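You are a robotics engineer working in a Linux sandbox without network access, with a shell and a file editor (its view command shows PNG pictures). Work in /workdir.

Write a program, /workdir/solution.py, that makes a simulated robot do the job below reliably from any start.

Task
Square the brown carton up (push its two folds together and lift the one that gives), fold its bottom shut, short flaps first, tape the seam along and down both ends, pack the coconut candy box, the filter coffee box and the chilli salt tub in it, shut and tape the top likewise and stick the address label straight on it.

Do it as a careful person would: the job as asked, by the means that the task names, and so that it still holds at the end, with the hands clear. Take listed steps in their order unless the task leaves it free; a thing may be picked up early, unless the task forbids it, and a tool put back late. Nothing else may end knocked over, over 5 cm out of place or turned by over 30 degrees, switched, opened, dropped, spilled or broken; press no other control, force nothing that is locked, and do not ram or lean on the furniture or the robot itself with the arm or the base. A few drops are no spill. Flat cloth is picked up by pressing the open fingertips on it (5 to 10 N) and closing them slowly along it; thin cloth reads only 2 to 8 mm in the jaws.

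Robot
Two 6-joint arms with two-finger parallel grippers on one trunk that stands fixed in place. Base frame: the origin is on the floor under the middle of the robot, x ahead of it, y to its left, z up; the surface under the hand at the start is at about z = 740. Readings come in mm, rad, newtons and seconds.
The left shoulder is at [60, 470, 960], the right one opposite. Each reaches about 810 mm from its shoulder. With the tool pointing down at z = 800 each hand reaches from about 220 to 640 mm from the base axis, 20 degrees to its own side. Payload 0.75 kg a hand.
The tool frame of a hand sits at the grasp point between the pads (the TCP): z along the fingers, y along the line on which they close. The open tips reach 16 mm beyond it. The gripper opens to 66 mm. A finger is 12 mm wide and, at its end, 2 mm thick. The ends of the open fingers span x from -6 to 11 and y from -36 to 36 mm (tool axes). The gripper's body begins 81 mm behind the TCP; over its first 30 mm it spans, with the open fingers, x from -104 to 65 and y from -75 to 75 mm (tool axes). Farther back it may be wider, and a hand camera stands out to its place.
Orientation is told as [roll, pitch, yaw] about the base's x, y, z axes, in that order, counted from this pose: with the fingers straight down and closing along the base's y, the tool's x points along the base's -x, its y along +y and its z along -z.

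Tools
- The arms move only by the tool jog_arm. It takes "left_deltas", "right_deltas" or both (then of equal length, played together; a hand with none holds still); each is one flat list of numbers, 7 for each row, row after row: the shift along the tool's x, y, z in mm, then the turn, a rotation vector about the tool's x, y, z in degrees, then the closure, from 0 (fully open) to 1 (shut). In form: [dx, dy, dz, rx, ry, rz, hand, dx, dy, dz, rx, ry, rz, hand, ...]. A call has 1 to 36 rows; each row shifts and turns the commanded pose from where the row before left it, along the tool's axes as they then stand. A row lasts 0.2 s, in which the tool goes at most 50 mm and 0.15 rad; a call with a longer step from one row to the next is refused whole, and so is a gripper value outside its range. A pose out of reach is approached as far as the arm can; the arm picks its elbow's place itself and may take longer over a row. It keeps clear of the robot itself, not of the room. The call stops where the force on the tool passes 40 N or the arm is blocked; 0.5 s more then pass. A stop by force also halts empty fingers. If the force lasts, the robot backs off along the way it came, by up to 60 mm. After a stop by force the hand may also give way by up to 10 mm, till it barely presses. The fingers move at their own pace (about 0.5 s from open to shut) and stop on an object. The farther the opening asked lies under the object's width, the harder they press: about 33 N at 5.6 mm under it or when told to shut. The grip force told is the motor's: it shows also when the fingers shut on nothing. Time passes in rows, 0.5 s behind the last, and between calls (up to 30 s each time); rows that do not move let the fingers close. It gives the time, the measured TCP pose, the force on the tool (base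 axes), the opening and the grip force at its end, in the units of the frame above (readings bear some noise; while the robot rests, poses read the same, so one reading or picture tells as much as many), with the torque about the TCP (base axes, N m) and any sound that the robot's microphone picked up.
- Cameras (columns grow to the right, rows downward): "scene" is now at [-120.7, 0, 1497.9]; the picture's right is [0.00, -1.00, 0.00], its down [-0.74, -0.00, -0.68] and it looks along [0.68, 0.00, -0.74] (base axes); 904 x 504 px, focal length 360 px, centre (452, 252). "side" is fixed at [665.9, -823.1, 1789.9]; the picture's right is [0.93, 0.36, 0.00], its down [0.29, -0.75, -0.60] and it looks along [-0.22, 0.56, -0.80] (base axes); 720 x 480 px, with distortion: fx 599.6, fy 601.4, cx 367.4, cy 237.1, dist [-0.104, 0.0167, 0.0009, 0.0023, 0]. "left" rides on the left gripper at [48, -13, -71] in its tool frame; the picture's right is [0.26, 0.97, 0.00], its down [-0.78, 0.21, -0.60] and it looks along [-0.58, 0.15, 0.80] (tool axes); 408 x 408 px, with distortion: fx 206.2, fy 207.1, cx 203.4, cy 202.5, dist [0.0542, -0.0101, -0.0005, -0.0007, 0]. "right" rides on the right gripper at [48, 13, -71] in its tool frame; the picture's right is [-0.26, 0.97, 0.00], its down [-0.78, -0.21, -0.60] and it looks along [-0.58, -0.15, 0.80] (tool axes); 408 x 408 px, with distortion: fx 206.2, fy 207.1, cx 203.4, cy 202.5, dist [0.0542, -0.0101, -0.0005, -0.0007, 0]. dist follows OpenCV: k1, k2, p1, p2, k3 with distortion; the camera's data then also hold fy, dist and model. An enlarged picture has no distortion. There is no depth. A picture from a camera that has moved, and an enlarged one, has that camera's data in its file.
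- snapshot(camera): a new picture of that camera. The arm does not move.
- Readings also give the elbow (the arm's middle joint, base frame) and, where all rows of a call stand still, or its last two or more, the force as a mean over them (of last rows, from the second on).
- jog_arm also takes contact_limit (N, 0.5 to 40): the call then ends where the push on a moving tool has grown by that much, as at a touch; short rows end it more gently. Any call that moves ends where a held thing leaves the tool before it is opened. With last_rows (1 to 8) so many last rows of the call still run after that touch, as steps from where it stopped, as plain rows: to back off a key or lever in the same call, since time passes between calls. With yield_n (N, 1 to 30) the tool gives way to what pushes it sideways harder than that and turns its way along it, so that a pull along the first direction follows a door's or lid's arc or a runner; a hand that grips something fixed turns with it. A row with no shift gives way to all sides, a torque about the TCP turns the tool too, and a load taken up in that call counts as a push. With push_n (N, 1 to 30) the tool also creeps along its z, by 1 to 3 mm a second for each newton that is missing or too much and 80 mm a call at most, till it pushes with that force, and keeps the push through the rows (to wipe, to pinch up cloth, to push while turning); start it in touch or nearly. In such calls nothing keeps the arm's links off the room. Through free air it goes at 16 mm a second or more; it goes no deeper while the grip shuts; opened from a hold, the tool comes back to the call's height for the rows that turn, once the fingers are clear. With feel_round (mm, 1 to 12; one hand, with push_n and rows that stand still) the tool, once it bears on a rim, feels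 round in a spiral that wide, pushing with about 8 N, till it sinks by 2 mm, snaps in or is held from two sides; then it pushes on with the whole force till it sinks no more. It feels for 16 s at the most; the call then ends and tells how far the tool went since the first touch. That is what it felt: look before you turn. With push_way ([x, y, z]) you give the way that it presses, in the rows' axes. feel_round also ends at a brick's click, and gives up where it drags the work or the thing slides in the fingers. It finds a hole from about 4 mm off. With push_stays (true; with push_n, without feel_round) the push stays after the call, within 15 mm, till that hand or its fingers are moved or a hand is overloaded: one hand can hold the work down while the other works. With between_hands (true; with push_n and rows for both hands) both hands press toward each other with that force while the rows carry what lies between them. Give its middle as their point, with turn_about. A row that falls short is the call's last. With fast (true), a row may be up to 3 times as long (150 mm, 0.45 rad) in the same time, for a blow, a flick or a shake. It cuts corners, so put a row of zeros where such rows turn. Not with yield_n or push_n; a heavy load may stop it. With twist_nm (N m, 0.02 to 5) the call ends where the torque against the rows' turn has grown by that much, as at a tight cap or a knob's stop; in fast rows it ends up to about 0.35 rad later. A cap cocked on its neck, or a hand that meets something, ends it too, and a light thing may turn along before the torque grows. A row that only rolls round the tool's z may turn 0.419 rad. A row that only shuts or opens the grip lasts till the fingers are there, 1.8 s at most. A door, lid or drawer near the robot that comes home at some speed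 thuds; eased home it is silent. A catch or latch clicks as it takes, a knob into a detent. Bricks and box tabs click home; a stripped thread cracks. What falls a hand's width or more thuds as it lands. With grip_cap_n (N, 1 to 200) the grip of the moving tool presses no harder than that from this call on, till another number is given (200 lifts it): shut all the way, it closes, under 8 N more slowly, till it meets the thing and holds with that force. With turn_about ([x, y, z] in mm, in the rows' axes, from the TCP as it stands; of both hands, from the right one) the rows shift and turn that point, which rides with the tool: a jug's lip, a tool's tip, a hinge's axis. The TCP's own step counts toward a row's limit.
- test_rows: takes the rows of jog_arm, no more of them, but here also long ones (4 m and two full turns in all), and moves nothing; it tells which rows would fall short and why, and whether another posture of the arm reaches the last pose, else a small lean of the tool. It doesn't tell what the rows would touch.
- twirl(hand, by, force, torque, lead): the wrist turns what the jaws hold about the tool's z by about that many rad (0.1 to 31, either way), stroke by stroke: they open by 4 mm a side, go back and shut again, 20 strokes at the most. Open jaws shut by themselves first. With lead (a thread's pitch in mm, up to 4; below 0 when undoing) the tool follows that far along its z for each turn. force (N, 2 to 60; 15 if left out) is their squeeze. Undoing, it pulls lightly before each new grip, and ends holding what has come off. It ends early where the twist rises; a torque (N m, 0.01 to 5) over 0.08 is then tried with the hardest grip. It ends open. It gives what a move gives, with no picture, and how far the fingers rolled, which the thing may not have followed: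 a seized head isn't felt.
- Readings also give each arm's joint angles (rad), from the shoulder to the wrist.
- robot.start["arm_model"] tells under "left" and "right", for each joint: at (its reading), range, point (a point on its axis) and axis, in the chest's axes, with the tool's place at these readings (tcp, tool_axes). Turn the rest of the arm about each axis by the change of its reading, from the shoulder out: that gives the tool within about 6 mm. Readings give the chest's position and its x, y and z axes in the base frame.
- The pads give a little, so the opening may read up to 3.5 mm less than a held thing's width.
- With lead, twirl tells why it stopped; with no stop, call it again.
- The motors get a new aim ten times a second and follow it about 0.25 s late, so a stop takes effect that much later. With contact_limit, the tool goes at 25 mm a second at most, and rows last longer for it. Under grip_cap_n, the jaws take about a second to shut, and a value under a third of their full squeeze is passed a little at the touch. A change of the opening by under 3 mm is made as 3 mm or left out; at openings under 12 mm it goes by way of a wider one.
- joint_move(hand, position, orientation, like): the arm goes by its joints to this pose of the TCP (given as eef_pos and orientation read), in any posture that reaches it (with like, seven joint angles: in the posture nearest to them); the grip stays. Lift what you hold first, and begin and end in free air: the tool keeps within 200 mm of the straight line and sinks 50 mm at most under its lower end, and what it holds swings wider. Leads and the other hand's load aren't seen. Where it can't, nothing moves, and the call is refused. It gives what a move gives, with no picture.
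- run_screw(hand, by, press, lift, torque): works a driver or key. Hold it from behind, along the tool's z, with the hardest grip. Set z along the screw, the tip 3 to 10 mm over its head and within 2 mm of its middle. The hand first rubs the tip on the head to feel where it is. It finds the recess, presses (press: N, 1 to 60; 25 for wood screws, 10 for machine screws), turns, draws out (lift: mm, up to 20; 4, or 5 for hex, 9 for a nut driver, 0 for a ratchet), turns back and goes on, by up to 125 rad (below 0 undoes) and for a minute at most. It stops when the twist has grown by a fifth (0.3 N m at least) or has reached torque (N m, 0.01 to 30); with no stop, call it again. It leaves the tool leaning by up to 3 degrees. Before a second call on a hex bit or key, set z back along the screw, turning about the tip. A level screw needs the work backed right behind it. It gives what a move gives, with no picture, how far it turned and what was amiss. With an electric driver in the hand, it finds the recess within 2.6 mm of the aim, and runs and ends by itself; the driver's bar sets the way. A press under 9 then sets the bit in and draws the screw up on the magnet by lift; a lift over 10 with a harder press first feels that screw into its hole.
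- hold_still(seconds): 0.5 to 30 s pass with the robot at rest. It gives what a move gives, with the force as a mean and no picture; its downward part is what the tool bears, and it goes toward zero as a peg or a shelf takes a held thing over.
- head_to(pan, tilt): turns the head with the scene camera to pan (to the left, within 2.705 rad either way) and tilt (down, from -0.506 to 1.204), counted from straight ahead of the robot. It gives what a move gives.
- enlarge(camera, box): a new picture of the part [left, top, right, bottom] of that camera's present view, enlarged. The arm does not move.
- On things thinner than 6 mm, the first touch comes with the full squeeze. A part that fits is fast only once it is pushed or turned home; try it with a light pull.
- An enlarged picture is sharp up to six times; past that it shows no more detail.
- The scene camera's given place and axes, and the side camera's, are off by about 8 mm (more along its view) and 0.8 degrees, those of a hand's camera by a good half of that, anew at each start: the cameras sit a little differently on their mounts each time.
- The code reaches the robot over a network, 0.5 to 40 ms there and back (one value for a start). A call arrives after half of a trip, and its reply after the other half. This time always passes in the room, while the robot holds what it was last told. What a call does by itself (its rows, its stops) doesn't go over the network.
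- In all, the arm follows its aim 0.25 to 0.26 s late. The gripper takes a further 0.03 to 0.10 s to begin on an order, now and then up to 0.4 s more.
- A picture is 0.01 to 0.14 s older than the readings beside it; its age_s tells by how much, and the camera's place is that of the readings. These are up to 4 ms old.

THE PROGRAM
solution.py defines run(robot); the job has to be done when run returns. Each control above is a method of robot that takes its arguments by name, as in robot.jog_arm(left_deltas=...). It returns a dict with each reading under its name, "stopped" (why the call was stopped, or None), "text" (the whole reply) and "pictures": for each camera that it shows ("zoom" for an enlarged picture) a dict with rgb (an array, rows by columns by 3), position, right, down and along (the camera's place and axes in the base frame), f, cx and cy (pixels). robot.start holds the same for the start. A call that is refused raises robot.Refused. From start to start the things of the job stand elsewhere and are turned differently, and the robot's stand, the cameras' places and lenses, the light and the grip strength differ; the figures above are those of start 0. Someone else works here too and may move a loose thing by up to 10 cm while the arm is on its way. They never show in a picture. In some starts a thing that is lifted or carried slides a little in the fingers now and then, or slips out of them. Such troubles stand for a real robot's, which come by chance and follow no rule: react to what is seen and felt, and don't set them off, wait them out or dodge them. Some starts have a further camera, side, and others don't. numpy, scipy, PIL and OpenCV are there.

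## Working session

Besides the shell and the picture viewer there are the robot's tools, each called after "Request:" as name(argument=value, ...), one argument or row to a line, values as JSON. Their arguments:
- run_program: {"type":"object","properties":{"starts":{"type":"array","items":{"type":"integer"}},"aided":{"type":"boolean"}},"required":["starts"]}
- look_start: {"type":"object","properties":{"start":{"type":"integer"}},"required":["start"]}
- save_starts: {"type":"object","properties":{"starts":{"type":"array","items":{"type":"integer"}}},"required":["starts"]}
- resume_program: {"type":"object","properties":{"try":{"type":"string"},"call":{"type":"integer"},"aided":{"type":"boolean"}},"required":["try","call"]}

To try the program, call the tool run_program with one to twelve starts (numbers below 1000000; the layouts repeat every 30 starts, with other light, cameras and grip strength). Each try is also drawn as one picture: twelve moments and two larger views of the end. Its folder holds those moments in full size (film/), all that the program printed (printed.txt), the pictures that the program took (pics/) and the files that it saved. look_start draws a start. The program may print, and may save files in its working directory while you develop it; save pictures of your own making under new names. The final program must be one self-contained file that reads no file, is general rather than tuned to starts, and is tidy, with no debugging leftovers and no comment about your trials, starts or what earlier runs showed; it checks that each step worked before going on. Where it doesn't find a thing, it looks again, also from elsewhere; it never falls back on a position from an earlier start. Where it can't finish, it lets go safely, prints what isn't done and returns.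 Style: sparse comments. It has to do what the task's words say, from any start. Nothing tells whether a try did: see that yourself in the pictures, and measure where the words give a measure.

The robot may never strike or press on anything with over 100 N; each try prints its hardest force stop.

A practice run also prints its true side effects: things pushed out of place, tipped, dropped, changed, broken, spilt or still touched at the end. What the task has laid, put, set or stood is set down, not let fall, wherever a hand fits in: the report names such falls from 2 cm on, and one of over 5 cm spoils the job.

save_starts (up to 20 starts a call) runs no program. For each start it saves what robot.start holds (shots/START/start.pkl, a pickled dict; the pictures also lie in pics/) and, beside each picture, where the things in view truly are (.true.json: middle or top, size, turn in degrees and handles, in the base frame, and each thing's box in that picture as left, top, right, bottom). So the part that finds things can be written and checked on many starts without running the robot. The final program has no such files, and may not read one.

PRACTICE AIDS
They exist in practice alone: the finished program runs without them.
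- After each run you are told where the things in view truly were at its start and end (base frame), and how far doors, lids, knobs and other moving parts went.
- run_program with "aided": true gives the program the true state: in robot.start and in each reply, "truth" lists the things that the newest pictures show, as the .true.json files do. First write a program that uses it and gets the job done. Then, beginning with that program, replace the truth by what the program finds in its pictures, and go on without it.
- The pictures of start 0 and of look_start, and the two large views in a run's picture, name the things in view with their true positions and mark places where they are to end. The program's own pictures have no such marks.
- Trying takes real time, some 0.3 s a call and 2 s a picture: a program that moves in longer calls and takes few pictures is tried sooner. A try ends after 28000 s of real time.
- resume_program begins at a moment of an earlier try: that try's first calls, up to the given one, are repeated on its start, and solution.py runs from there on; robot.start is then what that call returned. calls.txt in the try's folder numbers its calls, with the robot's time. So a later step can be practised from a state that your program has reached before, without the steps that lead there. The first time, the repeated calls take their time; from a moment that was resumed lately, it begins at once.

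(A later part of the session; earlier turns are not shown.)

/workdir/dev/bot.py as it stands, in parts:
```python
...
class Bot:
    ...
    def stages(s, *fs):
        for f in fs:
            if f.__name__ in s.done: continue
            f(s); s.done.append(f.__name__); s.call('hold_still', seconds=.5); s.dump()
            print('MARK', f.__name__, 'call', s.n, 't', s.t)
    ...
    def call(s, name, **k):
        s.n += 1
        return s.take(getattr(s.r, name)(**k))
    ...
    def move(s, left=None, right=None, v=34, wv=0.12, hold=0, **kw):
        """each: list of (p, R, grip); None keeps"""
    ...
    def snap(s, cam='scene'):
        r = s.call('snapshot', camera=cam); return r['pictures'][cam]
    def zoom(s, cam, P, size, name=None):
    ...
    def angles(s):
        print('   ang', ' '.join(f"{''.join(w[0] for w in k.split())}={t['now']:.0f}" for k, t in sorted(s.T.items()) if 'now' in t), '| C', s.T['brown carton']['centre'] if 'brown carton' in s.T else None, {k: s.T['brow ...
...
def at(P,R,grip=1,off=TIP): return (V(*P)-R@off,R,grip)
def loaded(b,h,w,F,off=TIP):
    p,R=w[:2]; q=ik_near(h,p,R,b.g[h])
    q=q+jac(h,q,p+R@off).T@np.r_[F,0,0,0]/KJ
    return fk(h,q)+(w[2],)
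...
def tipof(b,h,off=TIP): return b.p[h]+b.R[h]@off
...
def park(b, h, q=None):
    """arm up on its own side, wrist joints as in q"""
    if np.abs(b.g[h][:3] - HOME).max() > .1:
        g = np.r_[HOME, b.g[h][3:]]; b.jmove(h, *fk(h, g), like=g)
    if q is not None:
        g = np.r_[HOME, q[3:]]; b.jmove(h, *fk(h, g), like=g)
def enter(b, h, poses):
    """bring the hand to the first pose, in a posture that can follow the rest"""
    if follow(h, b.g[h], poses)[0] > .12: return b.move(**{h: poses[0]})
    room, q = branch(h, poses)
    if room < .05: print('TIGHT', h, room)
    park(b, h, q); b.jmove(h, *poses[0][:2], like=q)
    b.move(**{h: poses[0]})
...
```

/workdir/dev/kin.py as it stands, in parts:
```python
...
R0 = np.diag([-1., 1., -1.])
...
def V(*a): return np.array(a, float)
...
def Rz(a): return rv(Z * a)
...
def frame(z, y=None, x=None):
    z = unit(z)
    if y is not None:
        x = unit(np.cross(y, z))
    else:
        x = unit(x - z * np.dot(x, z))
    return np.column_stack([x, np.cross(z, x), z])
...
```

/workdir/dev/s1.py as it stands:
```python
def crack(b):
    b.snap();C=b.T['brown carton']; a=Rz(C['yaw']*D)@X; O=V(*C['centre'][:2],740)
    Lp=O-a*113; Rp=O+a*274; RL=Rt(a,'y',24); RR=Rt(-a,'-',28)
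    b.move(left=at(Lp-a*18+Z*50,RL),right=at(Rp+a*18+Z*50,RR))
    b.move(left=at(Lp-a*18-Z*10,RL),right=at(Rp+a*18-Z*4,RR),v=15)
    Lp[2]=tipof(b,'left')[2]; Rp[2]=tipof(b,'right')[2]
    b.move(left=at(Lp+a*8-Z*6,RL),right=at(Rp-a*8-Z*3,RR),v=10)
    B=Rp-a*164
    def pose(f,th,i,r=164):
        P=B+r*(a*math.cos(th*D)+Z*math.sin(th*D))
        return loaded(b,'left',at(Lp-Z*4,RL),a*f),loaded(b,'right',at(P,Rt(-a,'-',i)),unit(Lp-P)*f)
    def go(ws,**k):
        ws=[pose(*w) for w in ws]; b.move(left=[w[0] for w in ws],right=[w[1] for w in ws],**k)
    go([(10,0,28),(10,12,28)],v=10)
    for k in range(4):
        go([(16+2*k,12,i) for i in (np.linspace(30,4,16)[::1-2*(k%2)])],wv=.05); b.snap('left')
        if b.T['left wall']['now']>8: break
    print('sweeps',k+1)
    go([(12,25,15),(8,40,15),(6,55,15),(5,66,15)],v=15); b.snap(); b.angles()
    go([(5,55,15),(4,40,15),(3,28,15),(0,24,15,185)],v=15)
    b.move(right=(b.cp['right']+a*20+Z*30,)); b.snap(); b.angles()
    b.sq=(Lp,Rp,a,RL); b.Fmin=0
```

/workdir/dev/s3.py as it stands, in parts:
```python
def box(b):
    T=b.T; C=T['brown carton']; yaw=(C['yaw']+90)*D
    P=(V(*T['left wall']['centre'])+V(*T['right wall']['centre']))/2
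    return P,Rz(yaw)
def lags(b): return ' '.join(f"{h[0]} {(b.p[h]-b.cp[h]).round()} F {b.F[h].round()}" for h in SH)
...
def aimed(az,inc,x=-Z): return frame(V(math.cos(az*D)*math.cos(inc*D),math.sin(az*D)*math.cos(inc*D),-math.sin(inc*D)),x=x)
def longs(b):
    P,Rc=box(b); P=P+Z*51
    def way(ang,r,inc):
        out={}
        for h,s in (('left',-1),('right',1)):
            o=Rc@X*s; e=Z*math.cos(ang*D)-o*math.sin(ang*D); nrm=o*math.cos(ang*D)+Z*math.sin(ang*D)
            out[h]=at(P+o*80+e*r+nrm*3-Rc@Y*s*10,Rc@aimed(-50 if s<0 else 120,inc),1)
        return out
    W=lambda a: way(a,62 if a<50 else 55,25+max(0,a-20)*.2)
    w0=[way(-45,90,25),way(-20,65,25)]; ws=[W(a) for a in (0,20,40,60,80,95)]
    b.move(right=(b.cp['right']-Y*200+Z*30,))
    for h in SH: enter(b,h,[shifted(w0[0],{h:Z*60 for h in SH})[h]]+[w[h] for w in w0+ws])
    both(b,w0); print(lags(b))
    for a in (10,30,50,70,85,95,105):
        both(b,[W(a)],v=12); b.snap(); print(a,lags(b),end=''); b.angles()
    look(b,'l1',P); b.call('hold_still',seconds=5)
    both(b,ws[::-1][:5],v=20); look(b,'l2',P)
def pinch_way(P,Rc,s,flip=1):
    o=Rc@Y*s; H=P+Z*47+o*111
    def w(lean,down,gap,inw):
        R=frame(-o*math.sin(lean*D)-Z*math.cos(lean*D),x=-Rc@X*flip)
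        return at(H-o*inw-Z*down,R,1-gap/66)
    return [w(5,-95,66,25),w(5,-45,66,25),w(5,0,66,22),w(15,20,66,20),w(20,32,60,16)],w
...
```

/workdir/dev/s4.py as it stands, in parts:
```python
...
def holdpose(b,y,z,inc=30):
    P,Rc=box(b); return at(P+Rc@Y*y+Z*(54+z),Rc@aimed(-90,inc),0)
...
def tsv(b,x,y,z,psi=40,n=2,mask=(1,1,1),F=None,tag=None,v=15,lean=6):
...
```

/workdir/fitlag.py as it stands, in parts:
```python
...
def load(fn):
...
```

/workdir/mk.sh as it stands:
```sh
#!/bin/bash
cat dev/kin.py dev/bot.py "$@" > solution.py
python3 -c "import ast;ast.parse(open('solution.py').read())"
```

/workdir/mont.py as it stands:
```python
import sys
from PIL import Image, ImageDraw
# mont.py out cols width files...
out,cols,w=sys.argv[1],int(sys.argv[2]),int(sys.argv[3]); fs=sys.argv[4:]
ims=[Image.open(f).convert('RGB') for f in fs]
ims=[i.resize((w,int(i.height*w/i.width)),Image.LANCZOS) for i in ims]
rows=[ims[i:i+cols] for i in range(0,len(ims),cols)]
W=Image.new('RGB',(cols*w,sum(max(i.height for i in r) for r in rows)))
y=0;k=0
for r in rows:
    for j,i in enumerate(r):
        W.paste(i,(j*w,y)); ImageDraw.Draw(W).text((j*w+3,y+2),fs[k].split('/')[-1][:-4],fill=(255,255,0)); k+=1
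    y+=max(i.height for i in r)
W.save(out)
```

Request:
resume_program(
  try="runs/039_start16",
  call=208,
  aided=true,
)

```text
start 16: the program ran to its end; ended at 326 s after 59 calls; force stops 0; side effects: parcel back bottom is still touched; parcel front bottom is still touched; parcel gun is still touched; picture: runs/044_start16/film.png
truly, at the start (base frame, mm): brown carton middle [450.0, -120.0, 742.0], turned -90.0 degrees; coconut candy box middle [414.0, 209.0, 757.0], turned 0.0 degrees; brown carton inside top [405.0, -120.0, 823.0], turned -90.0 degrees; filter coffee box middle [431.0, 281.0, 760.0], turned 179.0 degrees; chilli salt tub middle [314.0, 302.0, 763.0], turned 32.0 degrees; address label middle [555.0, 160.0, 815.0], turned -90.0 degrees; brown carton left bottom flap middle [363.0, -90.0, 748.0], turned to 0.0 degrees (shut 90.0, open 0.0); brown carton front bottom flap middle [359.0, -120.0, 742.0], turned to 0.0 degrees (shut 90.0, open 0.0); brown carton left wall middle [450.0, -90.0, 748.0], turned to 2.0 degrees (shut 90.0, open 0.0); brown carton back bottom flap middle [359.0, -280.0, 751.0], turned to 0.0 degrees (shut 90.0, open 0.0); brown carton left top flap middle [537.0, -90.0, 748.0], turned to 0.0 degrees (shut 90.0, open 0.0); brown carton back wall middle [450.0, -280.0, 751.0], turned to 178.0 degrees (shut 90.0, open 0.0); brown carton right bottom flap middle [363.0, -310.0, 745.0], turned to -0.0 degrees (shut 90.0, open 0.0); brown carton front top flap middle [541.0, -120.0, 742.0], turned to 0.0 degrees (shut 90.0, open 0.0); label feeder middle [581.0, 160.0, 777.0], turned -90.0 degrees; brown carton right wall middle [450.0, -310.0, 745.0], turned to 2.0 degrees (shut 90.0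, open 0.0)
truly, at the end (base frame, mm): brown carton middle [232.0, -109.0, 864.0], turned -104.0 degrees; coconut candy box middle [414.0, 209.0, 757.0], turned 0.0 degrees; brown carton inside top [309.0, -129.0, 913.0], turned -104.0 degrees; filter coffee box middle [431.0, 281.0, 760.0], turned 179.0 degrees; chilli salt tub middle [314.0, 302.0, 763.0], turned 32.0 degrees; address label middle [555.0, 160.0, 815.0], turned -90.0 degrees; brown carton left bottom flap middle [328.0, -58.0, 904.0], turned to 105.2 degrees (shut 90.0, open 0.0); brown carton back bottom flap middle [349.0, -138.0, 920.0], turned to 91.2 degrees (shut 90.0, open 0.0); brown carton left wall middle [339.0, -21.0, 868.0], turned to 90.1 degrees (shut 90.0, open 0.0); brown carton front bottom flap middle [269.0, -118.0, 916.0], turned to 91.1 degrees (shut 90.0, open 0.0); brown carton back wall middle [390.0, -149.0, 872.0], turned to 89.9 degrees (shut 90.0, open 0.0); red tape gun middle [344.0, -353.0, 1181.0], turned 89.0 degrees; brown carton right bottom flap middle [291.0, -199.0, 905.0], turned to 104.2 degrees (shut 90.0, open 0.0); brown carton back top flap middle [393.0, -150.0, 781.0], turned to 1.3 degrees (shut 90.0, open 0.0); brown carton right wall middle [283.0, -237.0, 869.0], turned to 90.1 degrees (shut 90.0, open 0.0); brown carton front top flap middle [233.0, -110.0, 773.0], turned to -4.2 degrees (shut 90.0, open 0.0)
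truly, parts that move: brown carton left bottom flap turns from 90 (shut) to 0 (open) degrees: 0 at the start, 0 to 105.2 on the way, 105.2 at the end; brown carton front bottom flap turns from 90 (shut) to 0 (open) degrees: 0 at the start, 0 to 91.1 on the way, 91.1 at the end; brown carton left wall turns from 90 (shut) to 0 (open) degrees: 2 at the start, 2 to 90.1 on the way, 90.1 at the end; brown carton back bottom flap turns from 90 (shut) to 0 (open) degrees: 0 at the start, 0 to 91.2 on the way, 91.2 at the end; brown carton left top flap turns from 90 (shut) to 0 (open) degrees: 0 at the start, 0 to 7.9 on the way, 7.9 at the end; brown carton back wall turns from 90 (shut) to 0 (open) degrees: 178 at the start, 89.9 to 178 on the way, 89.9 at the end; brown carton right bottom flap turns from 90 (shut) to 0 (open) degrees: -0 at the start, -0 to 104.2 on the way, 104.2 at the end; brown carton front top flap turns from 90 (shut) to 0 (open) degrees: 0 at the start, -4.7 to 0 on the way, -4.2 at the end
110.8   -2.3] psi 49 ax [ 0. -0.] F [ 5. -4.  7.] ['rip'] 
#213 [   0. -150.    5.] 65 got [ -17.6 -159.5  -13.8] psi 59 ax [-0. -2.] F [ 0.  1. -2.] [] 
#219 [   0. -142.  -35.] 65 got [  -0.8 -142.4  -37.7] psi 58 ax [ 1. -2.] F [-2.  1. -9.] [] 
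#223 [   0. -142.  -35.] 65 got [   1.8 -142.4  -36.7] psi 58 ax [ 0. -2.] F [-5.  1. -8.] [] 
#225 [   0. -126.  -35.] 65 got [  -1.2 -127.6  -37.8] psi 57 ax [-0. -3.] F [ 5. -8. -3.] [] 
#227 [   0. -126.  -35.] 65 got [   1.  -126.4  -40.9] psi 56 ax [-0. -3.] F [ 5. -9. -4.] ['rip'] 
#229 [   0. -126.  -55.] 65 got [  10.  -126.4  -56.7] psi 56 ax [ 0. -3.] F [ 1. -6.  1.] ['rip'] [ 329.  -147.5  869. ]
#233 [   0. -142.  -35.] 80 got [   0.7 -142.5  -35.1] psi 71 ax [-0. -3.] F [ 6. -6. -7.] [] [ 329.  -147.5  869. ]
#235 [   0. -126.  -35.] 80 got [  -3.6 -128.1  -34.5] psi 71 ax [ 0. -4.] F [  4. -12.  -6.] ['rip'] [ 327.5 -145.5  869.5]
#237 [   0. -126.  -35.] 80 got [  -0.1 -127.5  -34.5] psi 71 ax [ 1. -4.] F [  3. -11.  -7.] [] [ 324.5 -142.   869.5]
#239 [   0. -126.  -55.] 80 got [   1.1 -128.2  -49.6] psi 71 ax [ 2. -4.] F [-1. -8.  2.] [] [ 322.  -138.5  870. ]
#243 [   0. -142.  -35.] 95 got [   2.8 -143.4  -33.3] psi 86 ax [ 1. -4.] F [  6.  -5. -10.] ['rip'] [ 321.  -139.5  869. ]
#245 [   0. -126.  -35.] 95 got [  -6.8 -128.8  -31.3] psi 86 ax [ 2. -4.] F [  4. -12. -10.] ['rip'] [ 320.5 -138.5  869. ]
#247 [   0. -126.  -35.] 95 got [  -4.5 -128.8  -31.2] psi 86 ax [ 2. -4.] F [  2. -11.  -9.] [] [ 319.5 -136.5  869. ]
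#249 [   0. -126.  -55.] 95 got [  -3.5 -130.7  -49.7] psi 86 ax [ 2. -4.] F [-2. -7.  1.] [] [ 318.  -134.   869.5]
#253 [   0. -142.  -35.] 110 got [   5.4 -143.3  -32.9] psi 102 ax [ 2. -3.] F [ 1. -0. -0.] [] [ 317.5 -136.   868.5]
#255 [   0. -126.  -35.] 110 got [  -5.2 -129.7  -35.3] psi 102 ax [ 3. -4.] F [  2. -11.  -8.] [] [ 317.  -133.5  869. ]
#257 [   0. -126.  -35.] 110 got [  -4.9 -130.8  -34. ] psi 102 ax [ 5. -3.] F [  2. -11.  -9.] [] [ 313.5 -129.5  869. ]
#259 [   0. -126.  -55.] 110 got [  -9.  -131.7  -49.2] psi 103 ax [ 7. -2.] F [-3. -2.  2.] [] [ 311.  -128.5  868. ]
#261 [   0. -150.  -60.] 80 got [  12.3 -171.1  -59.1] psi 72 ax [ 4. -3.] F [ 1.  0. -8.] [] [ 311.  -129.   868.5]
#263 [   0. -240.    0.] 30 got [  58.2 -278.2   17.4] psi 20 ax [-1. -2.] F [ -3.   0. -12.] ['snap'] [ 311.  -129.   868.5]
#265 [  30. -180.   80.] 30 got [  83.4 -207.6   97.4] psi 21 ax [-2. -1.] F [ -8.  -1. -15.] [] [ 311.  -129.   868.5]
MARK tape7 call 267 t 326.1
```

View /workdir/runs/044_start16/b1i.png

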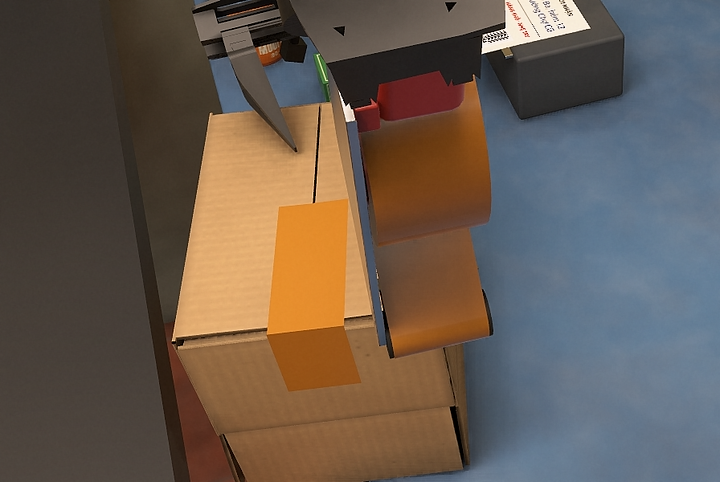

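```bash
cd /workdir
cat >> dev/s4.py <<'E'
def tape8(b):
    b.bx=box(b); b.roll=V(9,-47,243); b.cor=V(0,0,0); P,Rc=b.bx
    w=lambda z: at(P+Rc@V(-50,10,54+z),Rc@aimed(-45,35),1)
    tsv(b,0,-90,30,40,n=1)
    b.move(left=holdpose(b,75,40),v=15); b.move(left=[w(40),w(10)]); b.move(left=loaded(b,'left',w(0),-Z*20),v=10); print(lags(b))
    tsv(b,10,40,25,40,n=1,v=30); tsv(b,10,150,15,35,n=1,v=30); tsv(b,5,150,-30,20,n=1); tsv(b,0,145,-60,12,n=3)
    b.move(left=loaded(b,'left',w(0),-Z*20+Y*5),v=10)
    for f in (4,6,8,10,12): tsv(b,0,126,-60,12,n=1,F=-Y*f)
    for z,psi in ((-45,12),(-25,16),(-10,20),(5,25)): tsv(b,0,126,z,psi,n=1,F=-Y*10)
    tsv(b,0,100,0,35,n=1,F=-Z*6); tsv(b,0,0,0,40,n=1,F=-Z*6); tsv(b,0,-150,60,40,n=1)
    b.move(left=[w(40),at(P+V(-20,300,60),aimed(-90,20),0)]); b.snap('left')
E
cat > dev/r.py <<'E'
def run(robot):
    b=Bot(robot); b.stages(crack,square,stand,shorts,crease,longs,gun,holdf,tape1,tape8)
E
./mk.sh dev/s1.py dev/s2.py dev/s3.py dev/s4.py dev/r.py
```

```text
(no output)
```

Request:
resume_program(
  try="runs/039_start16",
  call=208,
  aided=true,
)

```text
start 16: the program ran to its end; ended at 323 s after 45 calls; force stops 0; side effects: parcel gun is still touched; picture: runs/045_start16/film.png
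truly, at the start (base frame, mm): brown carton middle [450.0, -120.0, 742.0], turned -90.0 degrees; coconut candy box middle [414.0, 209.0, 757.0], turned 0.0 degrees; brown carton inside top [405.0, -120.0, 823.0], turned -90.0 degrees; filter coffee box middle [431.0, 281.0, 760.0], turned 179.0 degrees; chilli salt tub middle [314.0, 302.0, 763.0], turned 32.0 degrees; address label middle [555.0, 160.0, 815.0], turned -90.0 degrees; brown carton left bottom flap middle [363.0, -90.0, 748.0], turned to 0.0 degrees (shut 90.0, open 0.0); brown carton front bottom flap middle [359.0, -120.0, 742.0], turned to 0.0 degrees (shut 90.0, open 0.0); brown carton left wall middle [450.0, -90.0, 748.0], turned to 2.0 degrees (shut 90.0, open 0.0); brown carton back bottom flap middle [359.0, -280.0, 751.0], turned to 0.0 degrees (shut 90.0, open 0.0); brown carton left top flap middle [537.0, -90.0, 748.0], turned to 0.0 degrees (shut 90.0, open 0.0); brown carton back wall middle [450.0, -280.0, 751.0], turned to 178.0 degrees (shut 90.0, open 0.0); brown carton right bottom flap middle [363.0, -310.0, 745.0], turned to -0.0 degrees (shut 90.0, open 0.0); brown carton front top flap middle [541.0, -120.0, 742.0], turned to 0.0 degrees (shut 90.0, open 0.0); label feeder middle [581.0, 160.0, 777.0], turned -90.0 degrees; brown carton right wall middle [450.0, -310.0, 745.0], turned to 2.0 degrees (shut 90.0, open 0.0)
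truly, at the end (base frame, mm): brown carton middle [253.0, -156.0, 867.0], turned -92.0 degrees; coconut candy box middle [414.0, 209.0, 757.0], turned 0.0 degrees; brown carton inside top [334.0, -158.0, 914.0], turned -92.0 degrees; filter coffee box middle [431.0, 281.0, 760.0], turned 179.0 degrees; chilli salt tub middle [314.0, 302.0, 763.0], turned 32.0 degrees; address label middle [555.0, 160.0, 815.0], turned -90.0 degrees; brown carton left bottom flap middle [336.0, -85.0, 906.0], turned to 104.9 degrees (shut 90.0, open 0.0); brown carton left wall middle [338.0, -46.0, 869.0], turned to 90.1 degrees (shut 90.0, open 0.0); red tape gun middle [312.0, -354.0, 1131.0], turned 89.0 degrees; brown carton front bottom flap middle [292.0, -157.0, 918.0], turned to 91.2 degrees (shut 90.0, open 0.0); brown carton back bottom flap middle [375.0, -159.0, 920.0], turned to 91.1 degrees (shut 90.0, open 0.0); brown carton left top flap middle [340.0, -45.0, 782.0], turned to -2.1 degrees (shut 90.0, open 0.0); brown carton back wall middle [417.0, -160.0, 871.0], turned to 89.9 degrees (shut 90.0, open 0.0); brown carton right bottom flap middle [332.0, -231.0, 905.0], turned to 106.2 degrees (shut 90.0, open 0.0); brown carton front top flap middle [255.0, -156.0, 776.0], turned to -0.7 degrees (shut 90.0, open 0.0); brown carton back top flap middle [418.0, -160.0, 780.0], turned to 1.1 degrees (shut 90.0, open 0.0)
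truly, parts that move: brown carton left bottom flap turns from 90 (shut) to 0 (open) degrees: 0 at the start, 0 to 105.2 on the way, 104.9 at the end; brown carton front bottom flap turns from 90 (shut) to 0 (open) degrees: 0 at the start, 0 to 91.2 on the way, 91.2 at the end; brown carton left wall turns from 90 (shut) to 0 (open) degrees: 2 at the start, 2 to 90.1 on the way, 90.1 at the end; brown carton back bottom flap turns from 90 (shut) to 0 (open) degrees: 0 at the start, 0 to 91.2 on the way, 91.1 at the end; brown carton left top flap turns from 90 (shut) to 0 (open) degrees: 0 at the start, -10.9 to 1.2 on the way, -2.1 at the end; brown carton back wall turns from 90 (shut) to 0 (open) degrees: 178 at the start, 89.9 to 178 on the way, 89.9 at the end; brown carton right bottom flap turns from 90 (shut) to 0 (open) degrees: -0 at the start, -0 to 106.2 on the way, 106.2 at the end; brown carton front top flap turns from 90 (shut) to 0 (open) degrees: 0 at the start, -0.7 to 0 on the way, -0.7 at the end
restored ../039_start16/state.pkl 208 ['crack', 'square', 'stand', 'shorts', 'crease', 'longs', 'gun', 'holdf', 'tape1']
#210 [  0. -90.  30.] 40 got [  -3.4 -105.6   16.6] psi 34 ax [-1.  0.] F [ 8. -0.  2.] [] 
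LIMIT left [-1.18  0.44  1.55  0.19  0.15 -0.22] [-1.11  0.43  1.58 -0.78  0.18  0.83]
l [  1. -15.  53.] F [ 1. -4. 25.] r [ 0. -2. -6.] F [ 7. -0.  0.]
#215 [10. 40. 25.] 40 got [14.9 27.7 13. ] psi 35 ax [-0.  2.] F [ -7.  -5. -10.] ['snap'] 
#217 [ 10. 150.  15.] 35 got [ 21.6 143.9   7.7] psi 30 ax [-1.  3.] F [ -8.  -9. -14.] [] 
#219 [  5. 150. -30.] 20 got [ 20.  147.6 -32.5] psi 16 ax [-0.  4.] F [-10. -15. -14.] [] 
#225 [  0. 145. -60.] 12 got [  0.8 145.1 -55.2] psi 9 ax [-2.  4.] F [ -9. -18. -16.] [] 
#228 [  0. 126. -60.] 12 got [  3.7 127.1 -60.3] psi 9 ax [2. 4.] F [10. 23.  6.] [] [ 335.5 -155.   869. ]
#230 [  0. 126. -60.] 12 got [  1.3 125.7 -61.3] psi 9 ax [-1.  3.] F [ 7. 14.  1.] [] [ 335. -161.  869.]
#232 [  0. 126. -60.] 12 got [ -0.1 125.7 -63.4] psi 9 ax [-2.  2.] F [ 7. 16.  1.] [] [ 334.5 -165.   869. ]
#234 [  0. 126. -60.] 12 got [  1.8 126.1 -63.7] psi 9 ax [-1.  2.] F [ 3.  9. -3.] ['rip'] [ 334.5 -167.5  869. ]
#236 [  0. 126. -60.] 12 got [  1.1 127.7 -64.3] psi 11 ax [-3.  1.] F [ 2.  8. -4.] [] [ 333.5 -170.   869. ]
#238 [  0. 126. -45.] 12 got [  2.4 124.8 -49.8] psi 9 ax [-2.  1.] F [-10. -14. -15.] [] [ 333.5 -170.   869. ]
#240 [  0. 126. -25.] 16 got [  1.9 126.6 -32.2] psi 13 ax [-1.  1.] F [10. 18.  6.] [] [ 333.5 -170.   869. ]
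#242 [  0. 126. -10.] 20 got [ -0.3 126.1 -19. ] psi 17 ax [-3. -0.] F [ 9. 16.  6.] [] [ 333.5 -170.   869. ]
#244 [  0. 126.   5.] 25 got [  1.7 116.3  -5.1] psi 21 ax [-1.  0.] F [ 8. 12.  6.] [] [ 333.5 -170.   869. ]
#246 [  0. 100.   0.] 35 got [ -3.3 115.   -6.3] psi 33 ax [2. 3.] F [8. 8. 5.] ['snap, rip'] [ 333.5 -170.   869. ]
#248 [0. 0. 0.] 40 got [-12.8  16.7  -2.1] psi 38 ax [1. 2.] F [6. 5. 6.] ['rip, rip'] [ 333.5 -170.   869. ]
#250 [   0. -150.   60.] 40 got [ -21.  -144.8   51.2] psi 35 ax [-1. -1.] F [ -5.   3. -10.] ['snap'] [ 333.5 -170.   869. ]
LIMIT left [-1.09  0.2   2.05  0.33 -0.2  -0.32] [-1.18  0.27  1.91  2.3   0.12 -2.38]
MARK tape8 call 253 t 322.6
```

```bash
cd /workdir; r=runs/045_start16; python3 mont.py v/a.png 2 600 $(ls $r/pics/*left.png | tail -1) $(ls $r/film/*.png | tail -1); grep -h -i "goal" start0/pics/*.json shots/16/pics/*.json | head -3 | cut -c1-300; python3 - <<'E'
import json,glob
for f in sorted(glob.glob('shots/0/pics/*.true.json')):
    for t in json.load(open(f)):
        if 'goal' in str(t) or 'inside' in t['name']: print(f,t)
E
```

```text
Traceback (most recent call last):
  File "<stdin>", line 4, in <module>
TypeError: string indices must be integers, not 'str'
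```

View /workdir/v/a.png

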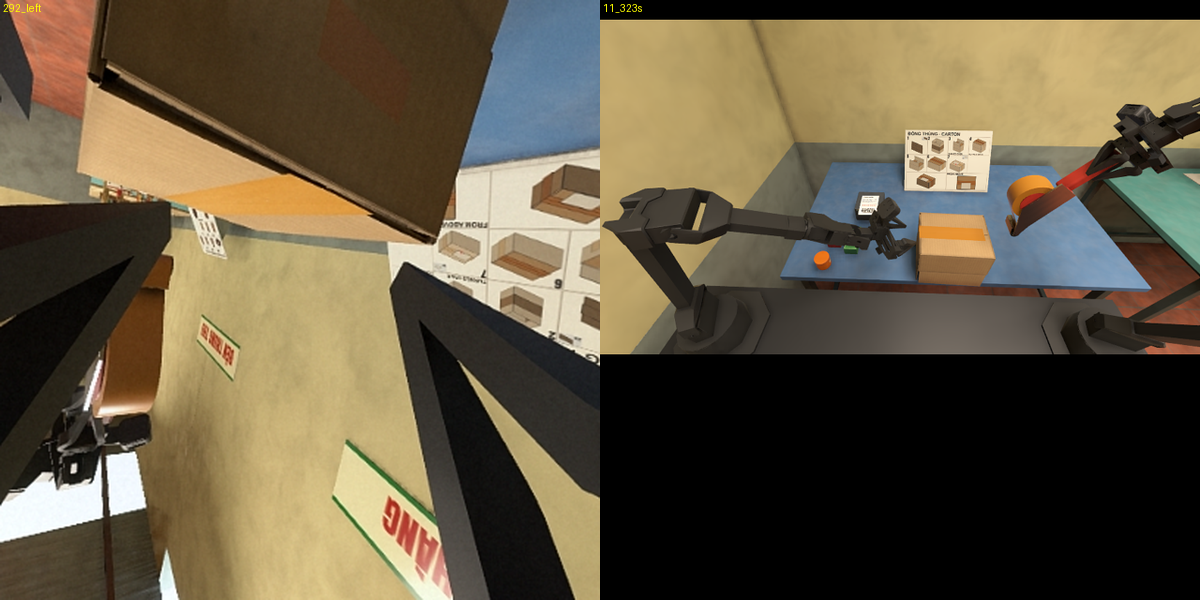

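```bash
cd /workdir
cat > dev/e9.py <<'E'
def lab(b,tag=None,P=None):
    b.snap(); t=b.T['address label']; print('#',b.n,'label',t['centre'],t['yaw'],t['tilt'],t['size'],'tip',tipof(b,'left').round(),'w',b.w['left'],'F',b.F['left'].round(),[l for l in b.last['text'].split('\n') if 'heard' in l])
    if tag:
        for c in 'ci': b.zoom({'c':'scene','i':'side'}[c],tipof(b,'left')+X*20,220,tag+c)
def run(robot):
    b=Bot(robot); b.snap(); t=b.T['address label']; L=V(*t['centre']); Rl=Rz((t['yaw']+90)*D)
    b.move(right=(V(400,-400,1000),R0,0))
    def w(x,z,g,inc=22,P=L,R=Rl): return at(P+R@V(x,0,z),R@frame(V(math.cos(inc*D),0,-math.sin(inc*D)),y=Z),g,V(3,0,16))
    ws=[w(-100,80,.6),w(-80,0,.6),w(-42,-6,.6)]
    enter(b,'left',ws); b.move(left=ws[1]); lab(b,'a'); b.move(left=ws[2],v=10); lab(b); b.snap('left')
    b.move(left=w(-42,-6,1),hold=3); lab(b,'b'); b.move(left=w(-45,30,1),v=10); lab(b,'c'); b.move(left=w(-60,80,1,10),v=20); lab(b,'d')
    P=V(450,-150,753); R=Rz(-60*D)
    b.move(left=w(-42,100,1,25,P,R)); lab(b); b.move(left=w(-42,50,1,25,P,R),v=15); lab(b,'e')
    for z in (35,20,8): b.move(left=w(-42,z,1,25,P,R),v=10); lab(b)
    lab(b,'f'); b.move(left=w(-42,10,.85,25,P,R),hold=3); lab(b,'g'); b.move(left=w(-80,15,.85,25,P,R),v=10); lab(b,'h'); b.move(left=w(-120,90,.85,25,P,R),v=10); lab(b,'j')
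E
./mk.sh dev/e9.py
```

```text
(no output)
```

Request:
run_program(
  starts=[16],
  aided=true,
)

```text
start 16: the program ran to its end; ended at 30 s after 49 calls; force stops 0; side effects: none; picture: runs/046_start16/film.png
truly, at the start (base frame, mm): brown carton middle [450.0, -120.0, 742.0], turned -90.0 degrees; coconut candy box middle [414.0, 209.0, 757.0], turned 0.0 degrees; brown carton inside top [405.0, -120.0, 823.0], turned -90.0 degrees; filter coffee box middle [431.0, 281.0, 760.0], turned 179.0 degrees; chilli salt tub middle [314.0, 302.0, 763.0], turned 32.0 degrees; address label middle [555.0, 160.0, 815.0], turned -90.0 degrees; brown carton left bottom flap middle [363.0, -90.0, 748.0], turned to 0.0 degrees (shut 90.0, open 0.0); brown carton front bottom flap middle [359.0, -120.0, 742.0], turned to 0.0 degrees (shut 90.0, open 0.0); brown carton left wall middle [450.0, -90.0, 748.0], turned to 2.0 degrees (shut 90.0, open 0.0); brown carton back bottom flap middle [359.0, -280.0, 751.0], turned to 0.0 degrees (shut 90.0, open 0.0); brown carton left top flap middle [537.0, -90.0, 748.0], turned to 0.0 degrees (shut 90.0, open 0.0); brown carton back wall middle [450.0, -280.0, 751.0], turned to 178.0 degrees (shut 90.0, open 0.0); brown carton right bottom flap middle [363.0, -310.0, 745.0], turned to -0.0 degrees (shut 90.0, open 0.0); brown carton front top flap middle [541.0, -120.0, 742.0], turned to 0.0 degrees (shut 90.0, open 0.0); label feeder middle [581.0, 160.0, 777.0], turned -90.0 degrees; brown carton right wall middle [450.0, -310.0, 745.0], turned to 2.0 degrees (shut 90.0, open 0.0)
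truly, at the end (base frame, mm): coconut candy box middle [414.0, 209.0, 757.0], turned 0.0 degrees; brown carton inside top [409.0, -125.0, 823.0], turned -89.0 degrees; filter coffee box middle [431.0, 281.0, 760.0], turned 179.0 degrees; chilli salt tub middle [314.0, 302.0, 763.0], turned 32.0 degrees; address label middle [458.0, -132.0, 752.0], turned -145.0 degrees; brown carton left bottom flap middle [366.0, -96.0, 748.0], turned to 0.4 degrees (shut 90.0, open 0.0); brown carton left wall middle [453.0, -94.0, 748.0], turned to 2.0 degrees (shut 90.0, open 0.0); brown carton front bottom flap middle [362.0, -126.0, 742.0], turned to 0.0 degrees (shut 90.0, open 0.0); brown carton left top flap middle [540.0, -93.0, 748.0], turned to 0.0 degrees (shut 90.0, open 0.0); brown carton front top flap middle [545.0, -123.0, 742.0], turned to 0.0 degrees (shut 90.0, open 0.0); brown carton right bottom flap middle [370.0, -316.0, 745.0], turned to -0.0 degrees (shut 90.0, open 0.0); label feeder middle [581.0, 160.0, 777.0], turned -90.0 degrees; brown carton right wall middle [457.0, -315.0, 745.0], turned to 2.0 degrees (shut 90.0, open 0.0); brown carton back bottom flap middle [365.0, -286.0, 751.0], turned to 0.0 degrees (shut 90.0, open 0.0); red tape gun middle [469.0, -536.0, 769.0], turned 10.0 degrees; brown carton back wall middle [457.0, -284.0, 751.0], turned to 178.0 degrees (shut 90.0, open 0.0)
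truly, parts that move: brown carton left bottom flap turns from 90 (shut) to 0 (open) degrees: 0 at the start, 0 to 0.4 on the way, 0.4 at the end; brown carton front bottom flap turns from 90 (shut) to 0 (open) degrees: 0 at the start, 0 to 0 on the way, 0 at the end; brown carton left wall turns from 90 (shut) to 0 (open) degrees: 2 at the start, 2 to 2.5 on the way, 2 at the end; brown carton back bottom flap turns from 90 (shut) to 0 (open) degrees: 0 at the start, 0 to 0 on the way, 0 at the end; brown carton left top flap turns from 90 (shut) to 0 (open) degrees: 0 at the start, 0 to 0 on the way, 0 at the end; brown carton back wall turns from 90 (shut) to 0 (open) degrees: 178 at the start, 177.5 to 178 on the way, 178 at the end; brown carton right bottom flap turns from 90 (shut) to 0 (open) degrees: -0 at the start, -0 to -0 on the way, -0 at the end; brown carton front top flap turns from 90 (shut) to 0 (open) degrees: 0 at the start, 0 to 0 on the way, 0 at the end
# 5 label [555.0, 160.0, 815.0] -90.0 0 [76.0, 114.0, 0.0] tip [475. 158. 813.] w 25.9 F [-5.  6.  4.] []
# 9 label [555.0, 160.0, 815.0] -90.0 0 [76.0, 114.0, 0.0] tip [511. 154. 809.] w 26.3 F [-7.  6.  6.] []
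# 12 label [555.0, 160.0, 819.0] -90.0 0 [76.0, 114.0, 0.0] tip [517. 154. 823.] w 2.2 F [-13.   9.  15.] []
# 16 label [550.0, 168.0, 830.0] -89.0 14 [76.0, 114.0, 0.0] tip [513. 162. 843.] w 0.4 F [ 6. -6. -7.] []
# 20 label [531.0, 166.0, 869.0] -89.0 24 [76.0, 114.0, 0.0] tip [495. 158. 892.] w 0.4 F [ 5. -7. -6.] []
LIMIT left [-1.    0.8   1.42  0.21 -0.22  1.39] [-1.    0.74  1.55  2.92  0.32 -1.38]
# 24 label [449.0, -125.0, 827.0] -147.0 39 [76.0, 114.0, 0.0] tip [ 432. -104.  853.] w 0.4 F [-8.  9.  3.] []
# 26 label [452.0, -127.0, 781.0] -146.0 32 [76.0, 114.0, 0.0] tip [ 433. -105.  802.] w 0.4 F [-5. 10.  5.] []
# 30 label [455.0, -130.0, 774.0] -146.0 22 [76.0, 114.0, 0.0] tip [ 433. -104.  787.] w 0.4 F [-6.  9.  5.] []
# 32 label [456.0, -131.0, 767.0] -146.0 13 [76.0, 114.0, 0.0] tip [ 433. -104.  773.] w 0.4 F [-5. 10.  6.] []
# 34 label [459.0, -134.0, 767.0] -146.0 11 [76.0, 114.0, 0.0] tip [ 436. -107.  772.] w 0.4 F [-8. 14. 13.] []
# 35 label [459.0, -134.0, 767.0] -146.0 11 [76.0, 114.0, 0.0] tip [ 436. -107.  772.] w 0.4 F [-8. 14. 13.] []
# 39 label [459.0, -133.0, 763.0] -145.0 10 [76.0, 114.0, 0.0] tip [ 436. -108.  771.] w 10.4 F [-2.  5.  6.] []
# 43 label [458.0, -132.0, 752.0] -145.0 2 [76.0, 114.0, 0.0] tip [415. -74. 771.] w 10.4 F [ 8. -9. -7.] []
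# 47 label [458.0, -132.0, 752.0] -145.0 2 [76.0, 114.0, 0.0] tip [391. -39. 842.] w 10.4 F [ 5. -7. -7.] []
```

```bash
cd /workdir; r=runs/046_start16; python3 mont.py v/a.png 3 520 $r/ac.png $r/ai.png $r/bi.png $r/ci.png $r/di.png $r/ei.png $r/fi.png $r/gi.png $r/jc.png
```

```text
(no output)
```

View /workdir/v/a.png

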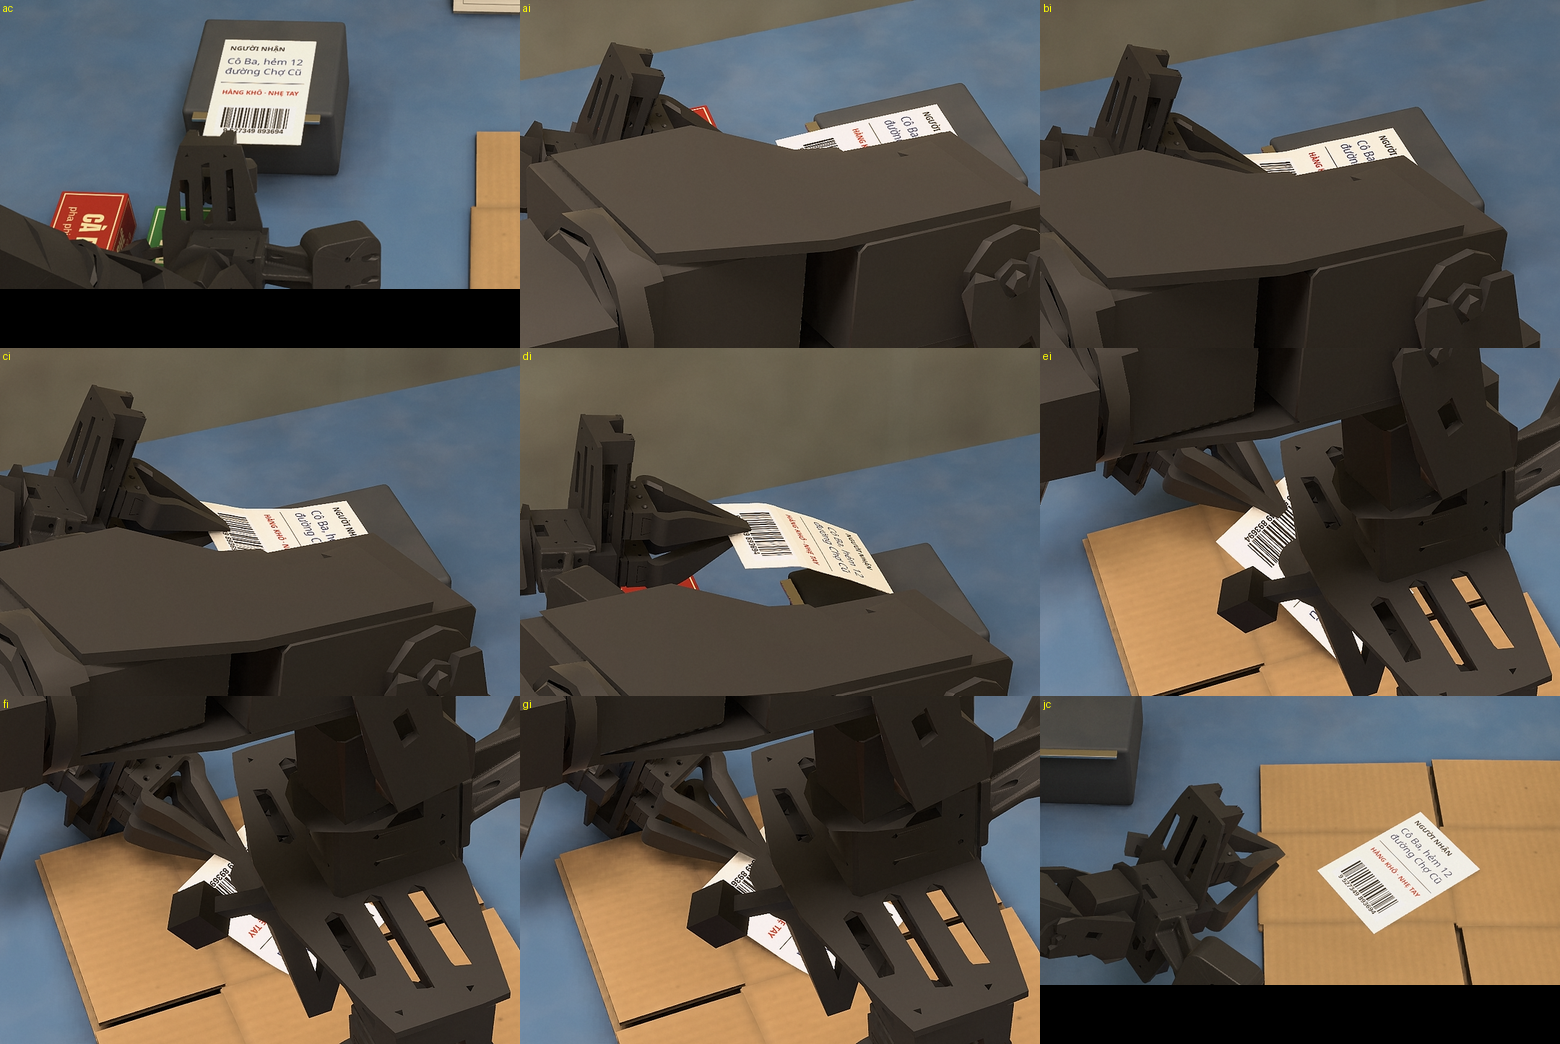

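```bash
cd /workdir
cat > dev/e10.py <<'E'
def crease2(b):
    b.move(left=(b.cp['left']+Y*70+Z*60,),right=(b.cp['right']-Y*40+Z*90,)); park(b,'left')
    for s,n in ((-1,'right'),(1,'left')):
        b.snap(); P,Rc=box(b); ws,w=pinch_way(P,Rc,s,-1)
        enter(b,'right',ws); b.move(right=ws[1:3],v=15); b.move(right=ws[3:],v=10)
        for gap in (52,47,43,40):
            b.move(right=w(20,32,gap,14),hold=3); b.snap(); a=b.T[n+' bottom flap']['now']; print(gap,a)
            if a>121: break
        b.call('hold_still',seconds=5)
        b.move(right=w(20,32,66,16),hold=2); b.move(right=ws[::-1][1:],v=20); b.snap(); b.angles()
def run(robot):
    b=Bot(robot); b.stages(crack,square,stand,shorts,crease2,longs)
E
./mk.sh dev/s1.py dev/s2.py dev/s3.py dev/e10.py
```

```text
(no output)
```

Request:
resume_program(
  try="runs/034_start16",
  call=93,
  aided=true,
)

```text
start 16: the program ran to its end; ended at 222 s after 55 calls; force stops 3, the hardest at 51 N; side effects: parcel back bottom is still touched; parcel front bottom is still touched; picture: runs/047_start16/film.png
truly, at the start (base frame, mm): brown carton middle [450.0, -120.0, 742.0], turned -90.0 degrees; coconut candy box middle [414.0, 209.0, 757.0], turned 0.0 degrees; brown carton inside top [405.0, -120.0, 823.0], turned -90.0 degrees; filter coffee box middle [431.0, 281.0, 760.0], turned 179.0 degrees; chilli salt tub middle [314.0, 302.0, 763.0], turned 32.0 degrees; address label middle [555.0, 160.0, 815.0], turned -90.0 degrees; brown carton left bottom flap middle [363.0, -90.0, 748.0], turned to 0.0 degrees (shut 90.0, open 0.0); brown carton front bottom flap middle [359.0, -120.0, 742.0], turned to 0.0 degrees (shut 90.0, open 0.0); brown carton left wall middle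 [450.0, -90.0, 748.0], turned to 2.0 degrees (shut 90.0, open 0.0); brown carton back bottom flap middle [359.0, -280.0, 751.0], turned to 0.0 degrees (shut 90.0, open 0.0); brown carton left top flap middle [537.0, -90.0, 748.0], turned to 0.0 degrees (shut 90.0, open 0.0); brown carton back wall middle [450.0, -280.0, 751.0], turned to 178.0 degrees (shut 90.0, open 0.0); brown carton right bottom flap middle [363.0, -310.0, 745.0], turned to -0.0 degrees (shut 90.0, open 0.0); brown carton front top flap middle [541.0, -120.0, 742.0], turned to 0.0 degrees (shut 90.0, open 0.0); label feeder middle [581.0, 160.0, 777.0], turned -90.0 degrees; brown carton right wall middle [450.0, -310.0, 745.0], turned to 2.0 degrees (shut 90.0, open 0.0)
truly, at the end (base frame, mm): brown carton middle [248.0, -159.0, 868.0], turned -92.0 degrees; coconut candy box middle [414.0, 209.0, 757.0], turned 0.0 degrees; brown carton inside top [329.0, -162.0, 915.0], turned -92.0 degrees; filter coffee box middle [431.0, 281.0, 760.0], turned 179.0 degrees; chilli salt tub middle [314.0, 302.0, 763.0], turned 32.0 degrees; address label middle [555.0, 160.0, 815.0], turned -90.0 degrees; brown carton front bottom flap middle [251.0, -160.0, 960.0], turned to 6.4 degrees (shut 90.0, open 0.0); brown carton back bottom flap middle [405.0, -164.0, 963.0], turned to 6.2 degrees (shut 90.0, open 0.0); brown carton back wall middle [412.0, -163.0, 873.0], turned to 89.5 degrees (shut 90.0, open 0.0); brown carton right bottom flap middle [326.0, -235.0, 928.0], turned to 73.0 degrees (shut 90.0, open 0.0); brown carton left bottom flap middle [331.0, -89.0, 930.0], turned to 72.0 degrees (shut 90.0, open 0.0); brown carton right wall middle [327.0, -273.0, 869.0], turned to 90.5 degrees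 (shut 90.0, open 0.0); brown carton left wall middle [334.0, -49.0, 872.0], turned to 90.5 degrees (shut 90.0, open 0.0); brown carton back top flap middle [414.0, -162.0, 781.0], turned to 0.6 degrees (shut 90.0, open 0.0); brown carton front top flap middle [250.0, -159.0, 777.0], turned to -0.8 degrees (shut 90.0, open 0.0); brown carton right top flap middle [329.0, -272.0, 782.0], turned to 0.5 degrees (shut 90.0, open 0.0)
truly, parts that move: brown carton left bottom flap turns from 90 (shut) to 0 (open) degrees: 0 at the start, 0 to 122.9 on the way, 72 at the end; brown carton front bottom flap turns from 90 (shut) to 0 (open) degrees: 0 at the start, -1.5 to 8.8 on the way, 6.4 at the end; brown carton left wall turns from 90 (shut) to 0 (open) degrees: 2 at the start, 2 to 91.6 on the way, 90.5 at the end; brown carton back bottom flap turns from 90 (shut) to 0 (open) degrees: 0 at the start, -0.6 to 8.7 on the way, 6.2 at the end; brown carton left top flap turns from 90 (shut) to 0 (open) degrees: 0 at the start, -0.3 to 0 on the way, -0.3 at the end; brown carton back wall turns from 90 (shut) to 0 (open) degrees: 178 at the start, 88.4 to 178 on the way, 89.5 at the end; brown carton right bottom flap turns from 90 (shut) to 0 (open) degrees: -0 at the start, -0 to 121.7 on the way, 73 at the end; brown carton front top flap turns from 90 (shut) to 0 (open) degrees: 0 at the start, -0.8 to 1.7 on the way, -0.8 at the end
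f=73 rtf=-0 rw=89 | C [272.0, -136.0, 871.0] {'yaw': -95.0, 'tilt': 90}
MARK crease2 call 121 t 190.4
l [ 1.  1. -1.] F [-2. 11.  0.] r [-0.  1. -1.] F [14.  4. -2.]
10 l [-18.  -6.  -3.] F [-8. 12. -0.] r [ 7. -6. -2.] F [17.  3.  0.]   ang bbf=7 btf=1 bw=90 fbf=8 ftf=1 lbf=72 ltf=-0 lw=90 rbf=73 rtf=-0 rw=90 | C [261.0, -142.0, 872.0] {'yaw': -95.0, 'tilt': 90}
30 l [-46. -17.   1.] F [-14.  13.   3.] r [ 17. -14.   4.] F [19.  0.  2.]   ang bbf=8 btf=0 bw=90 fbf=8 ftf=2 lbf=72 ltf=-0 lw=90 rbf=73 rtf=-0 rw=90 | C [253.0, -150.0, 871.0] {'yaw': -94.0, 'tilt': 90}
50 l [-62. -25.   9.] F [-15.  11.   5.] r [ 25. -15.  18.] F [22.  1. 10.]   ang bbf=8 btf=4 bw=90 fbf=8 ftf=-1 lbf=72 ltf=-0 lw=90 rbf=73 rtf=1 rw=90 | C [251.0, -158.0, 867.0] {'yaw': -91.0, 'tilt': 89}
70 l [-73. -30.  26.] F [-22.  23.  12.] r [ 38. -22.  29.] F [26. -4. 19.]   ang bbf=9 btf=4 bw=90 fbf=9 ftf=-1 lbf=72 ltf=-0 lw=90 rbf=73 rtf=2 rw=90 | C [249.0, -164.0, 869.0] {'yaw': -90.0, 'tilt': 89}
STOPPED 136 stopped in row 2 (left hand): the force on the tool passed its limit at 40 N (the readings are from after the stop); the commanded pose is now the measured one
85 l [0. 0. 0.] F [ 1. -4.  2.] r [0. 0. 0.] F [-2. -0.  1.]   ang bbf=8 btf=2 bw=90 fbf=7 ftf=-1 lbf=72 ltf=-0 lw=90 rbf=73 rtf=1 rw=90 | C [248.0, -168.0, 870.0] {'yaw': -90.0, 'tilt': 89}
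STOPPED 138 stopped in row 9 (right hand): the force on the tool passed its limit at 46 N (the readings are from after the stop); the commanded pose is now the measured one
95 l [0. 0. 0.] F [ 2. -4.  2.] r [0. 0. 0.] F [-1. -0.  1.]   ang bbf=8 btf=2 bw=90 fbf=7 ftf=-1 lbf=72 ltf=-0 lw=90 rbf=73 rtf=1 rw=90 | C [247.0, -165.0, 867.0] {'yaw': -90.0, 'tilt': 89}
STOPPED 140 stopped in row 9 (right hand): the force on the tool passed its limit at 51 N (the readings are from after the stop); the commanded pose is now the measured one
105 l [0. 0. 0.] F [ 1. -8.  1.] r [0. 0. 0.] F [-1. -0.  1.]   ang bbf=8 btf=3 bw=90 fbf=7 ftf=-1 lbf=72 ltf=-0 lw=90 rbf=73 rtf=1 rw=90 | C [248.0, -165.0, 867.0] {'yaw': -90.0, 'tilt': 89}
   ang bbf=8 btf=3 bw=90 fbf=7 ftf=-1 lbf=72 ltf=-0 lw=90 rbf=73 rtf=1 rw=90 | C [248.0, -165.0, 867.0] {'yaw': -90.0, 'tilt': 89}
STOPPED 145 stopped in row 8 (left hand): the arm was blocked (hand on something outside); the commanded pose is now the measured one
   ang bbf=6 btf=1 bw=90 fbf=6 ftf=-1 lbf=72 ltf=-0 lw=90 rbf=73 rtf=0 rw=90 | C [248.0, -159.0, 868.0] {'yaw': -92.0, 'tilt': 89}
MARK longs call 148 t 222.5
```

```bash
cd /workdir; sed -i 's/for gap in (52,47,43,40):/for gap in (43,40,37,34,31):/; s/a>121/a>133.5/' dev/e10.py; sed -i 's/for a in (10,30,50,70,85,95,105):/for a in (10,30,50,70):/' dev/s3.py; ./mk.sh dev/s1.py dev/s2.py dev/s3.py dev/e10.py
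```

```text
(no output)
```

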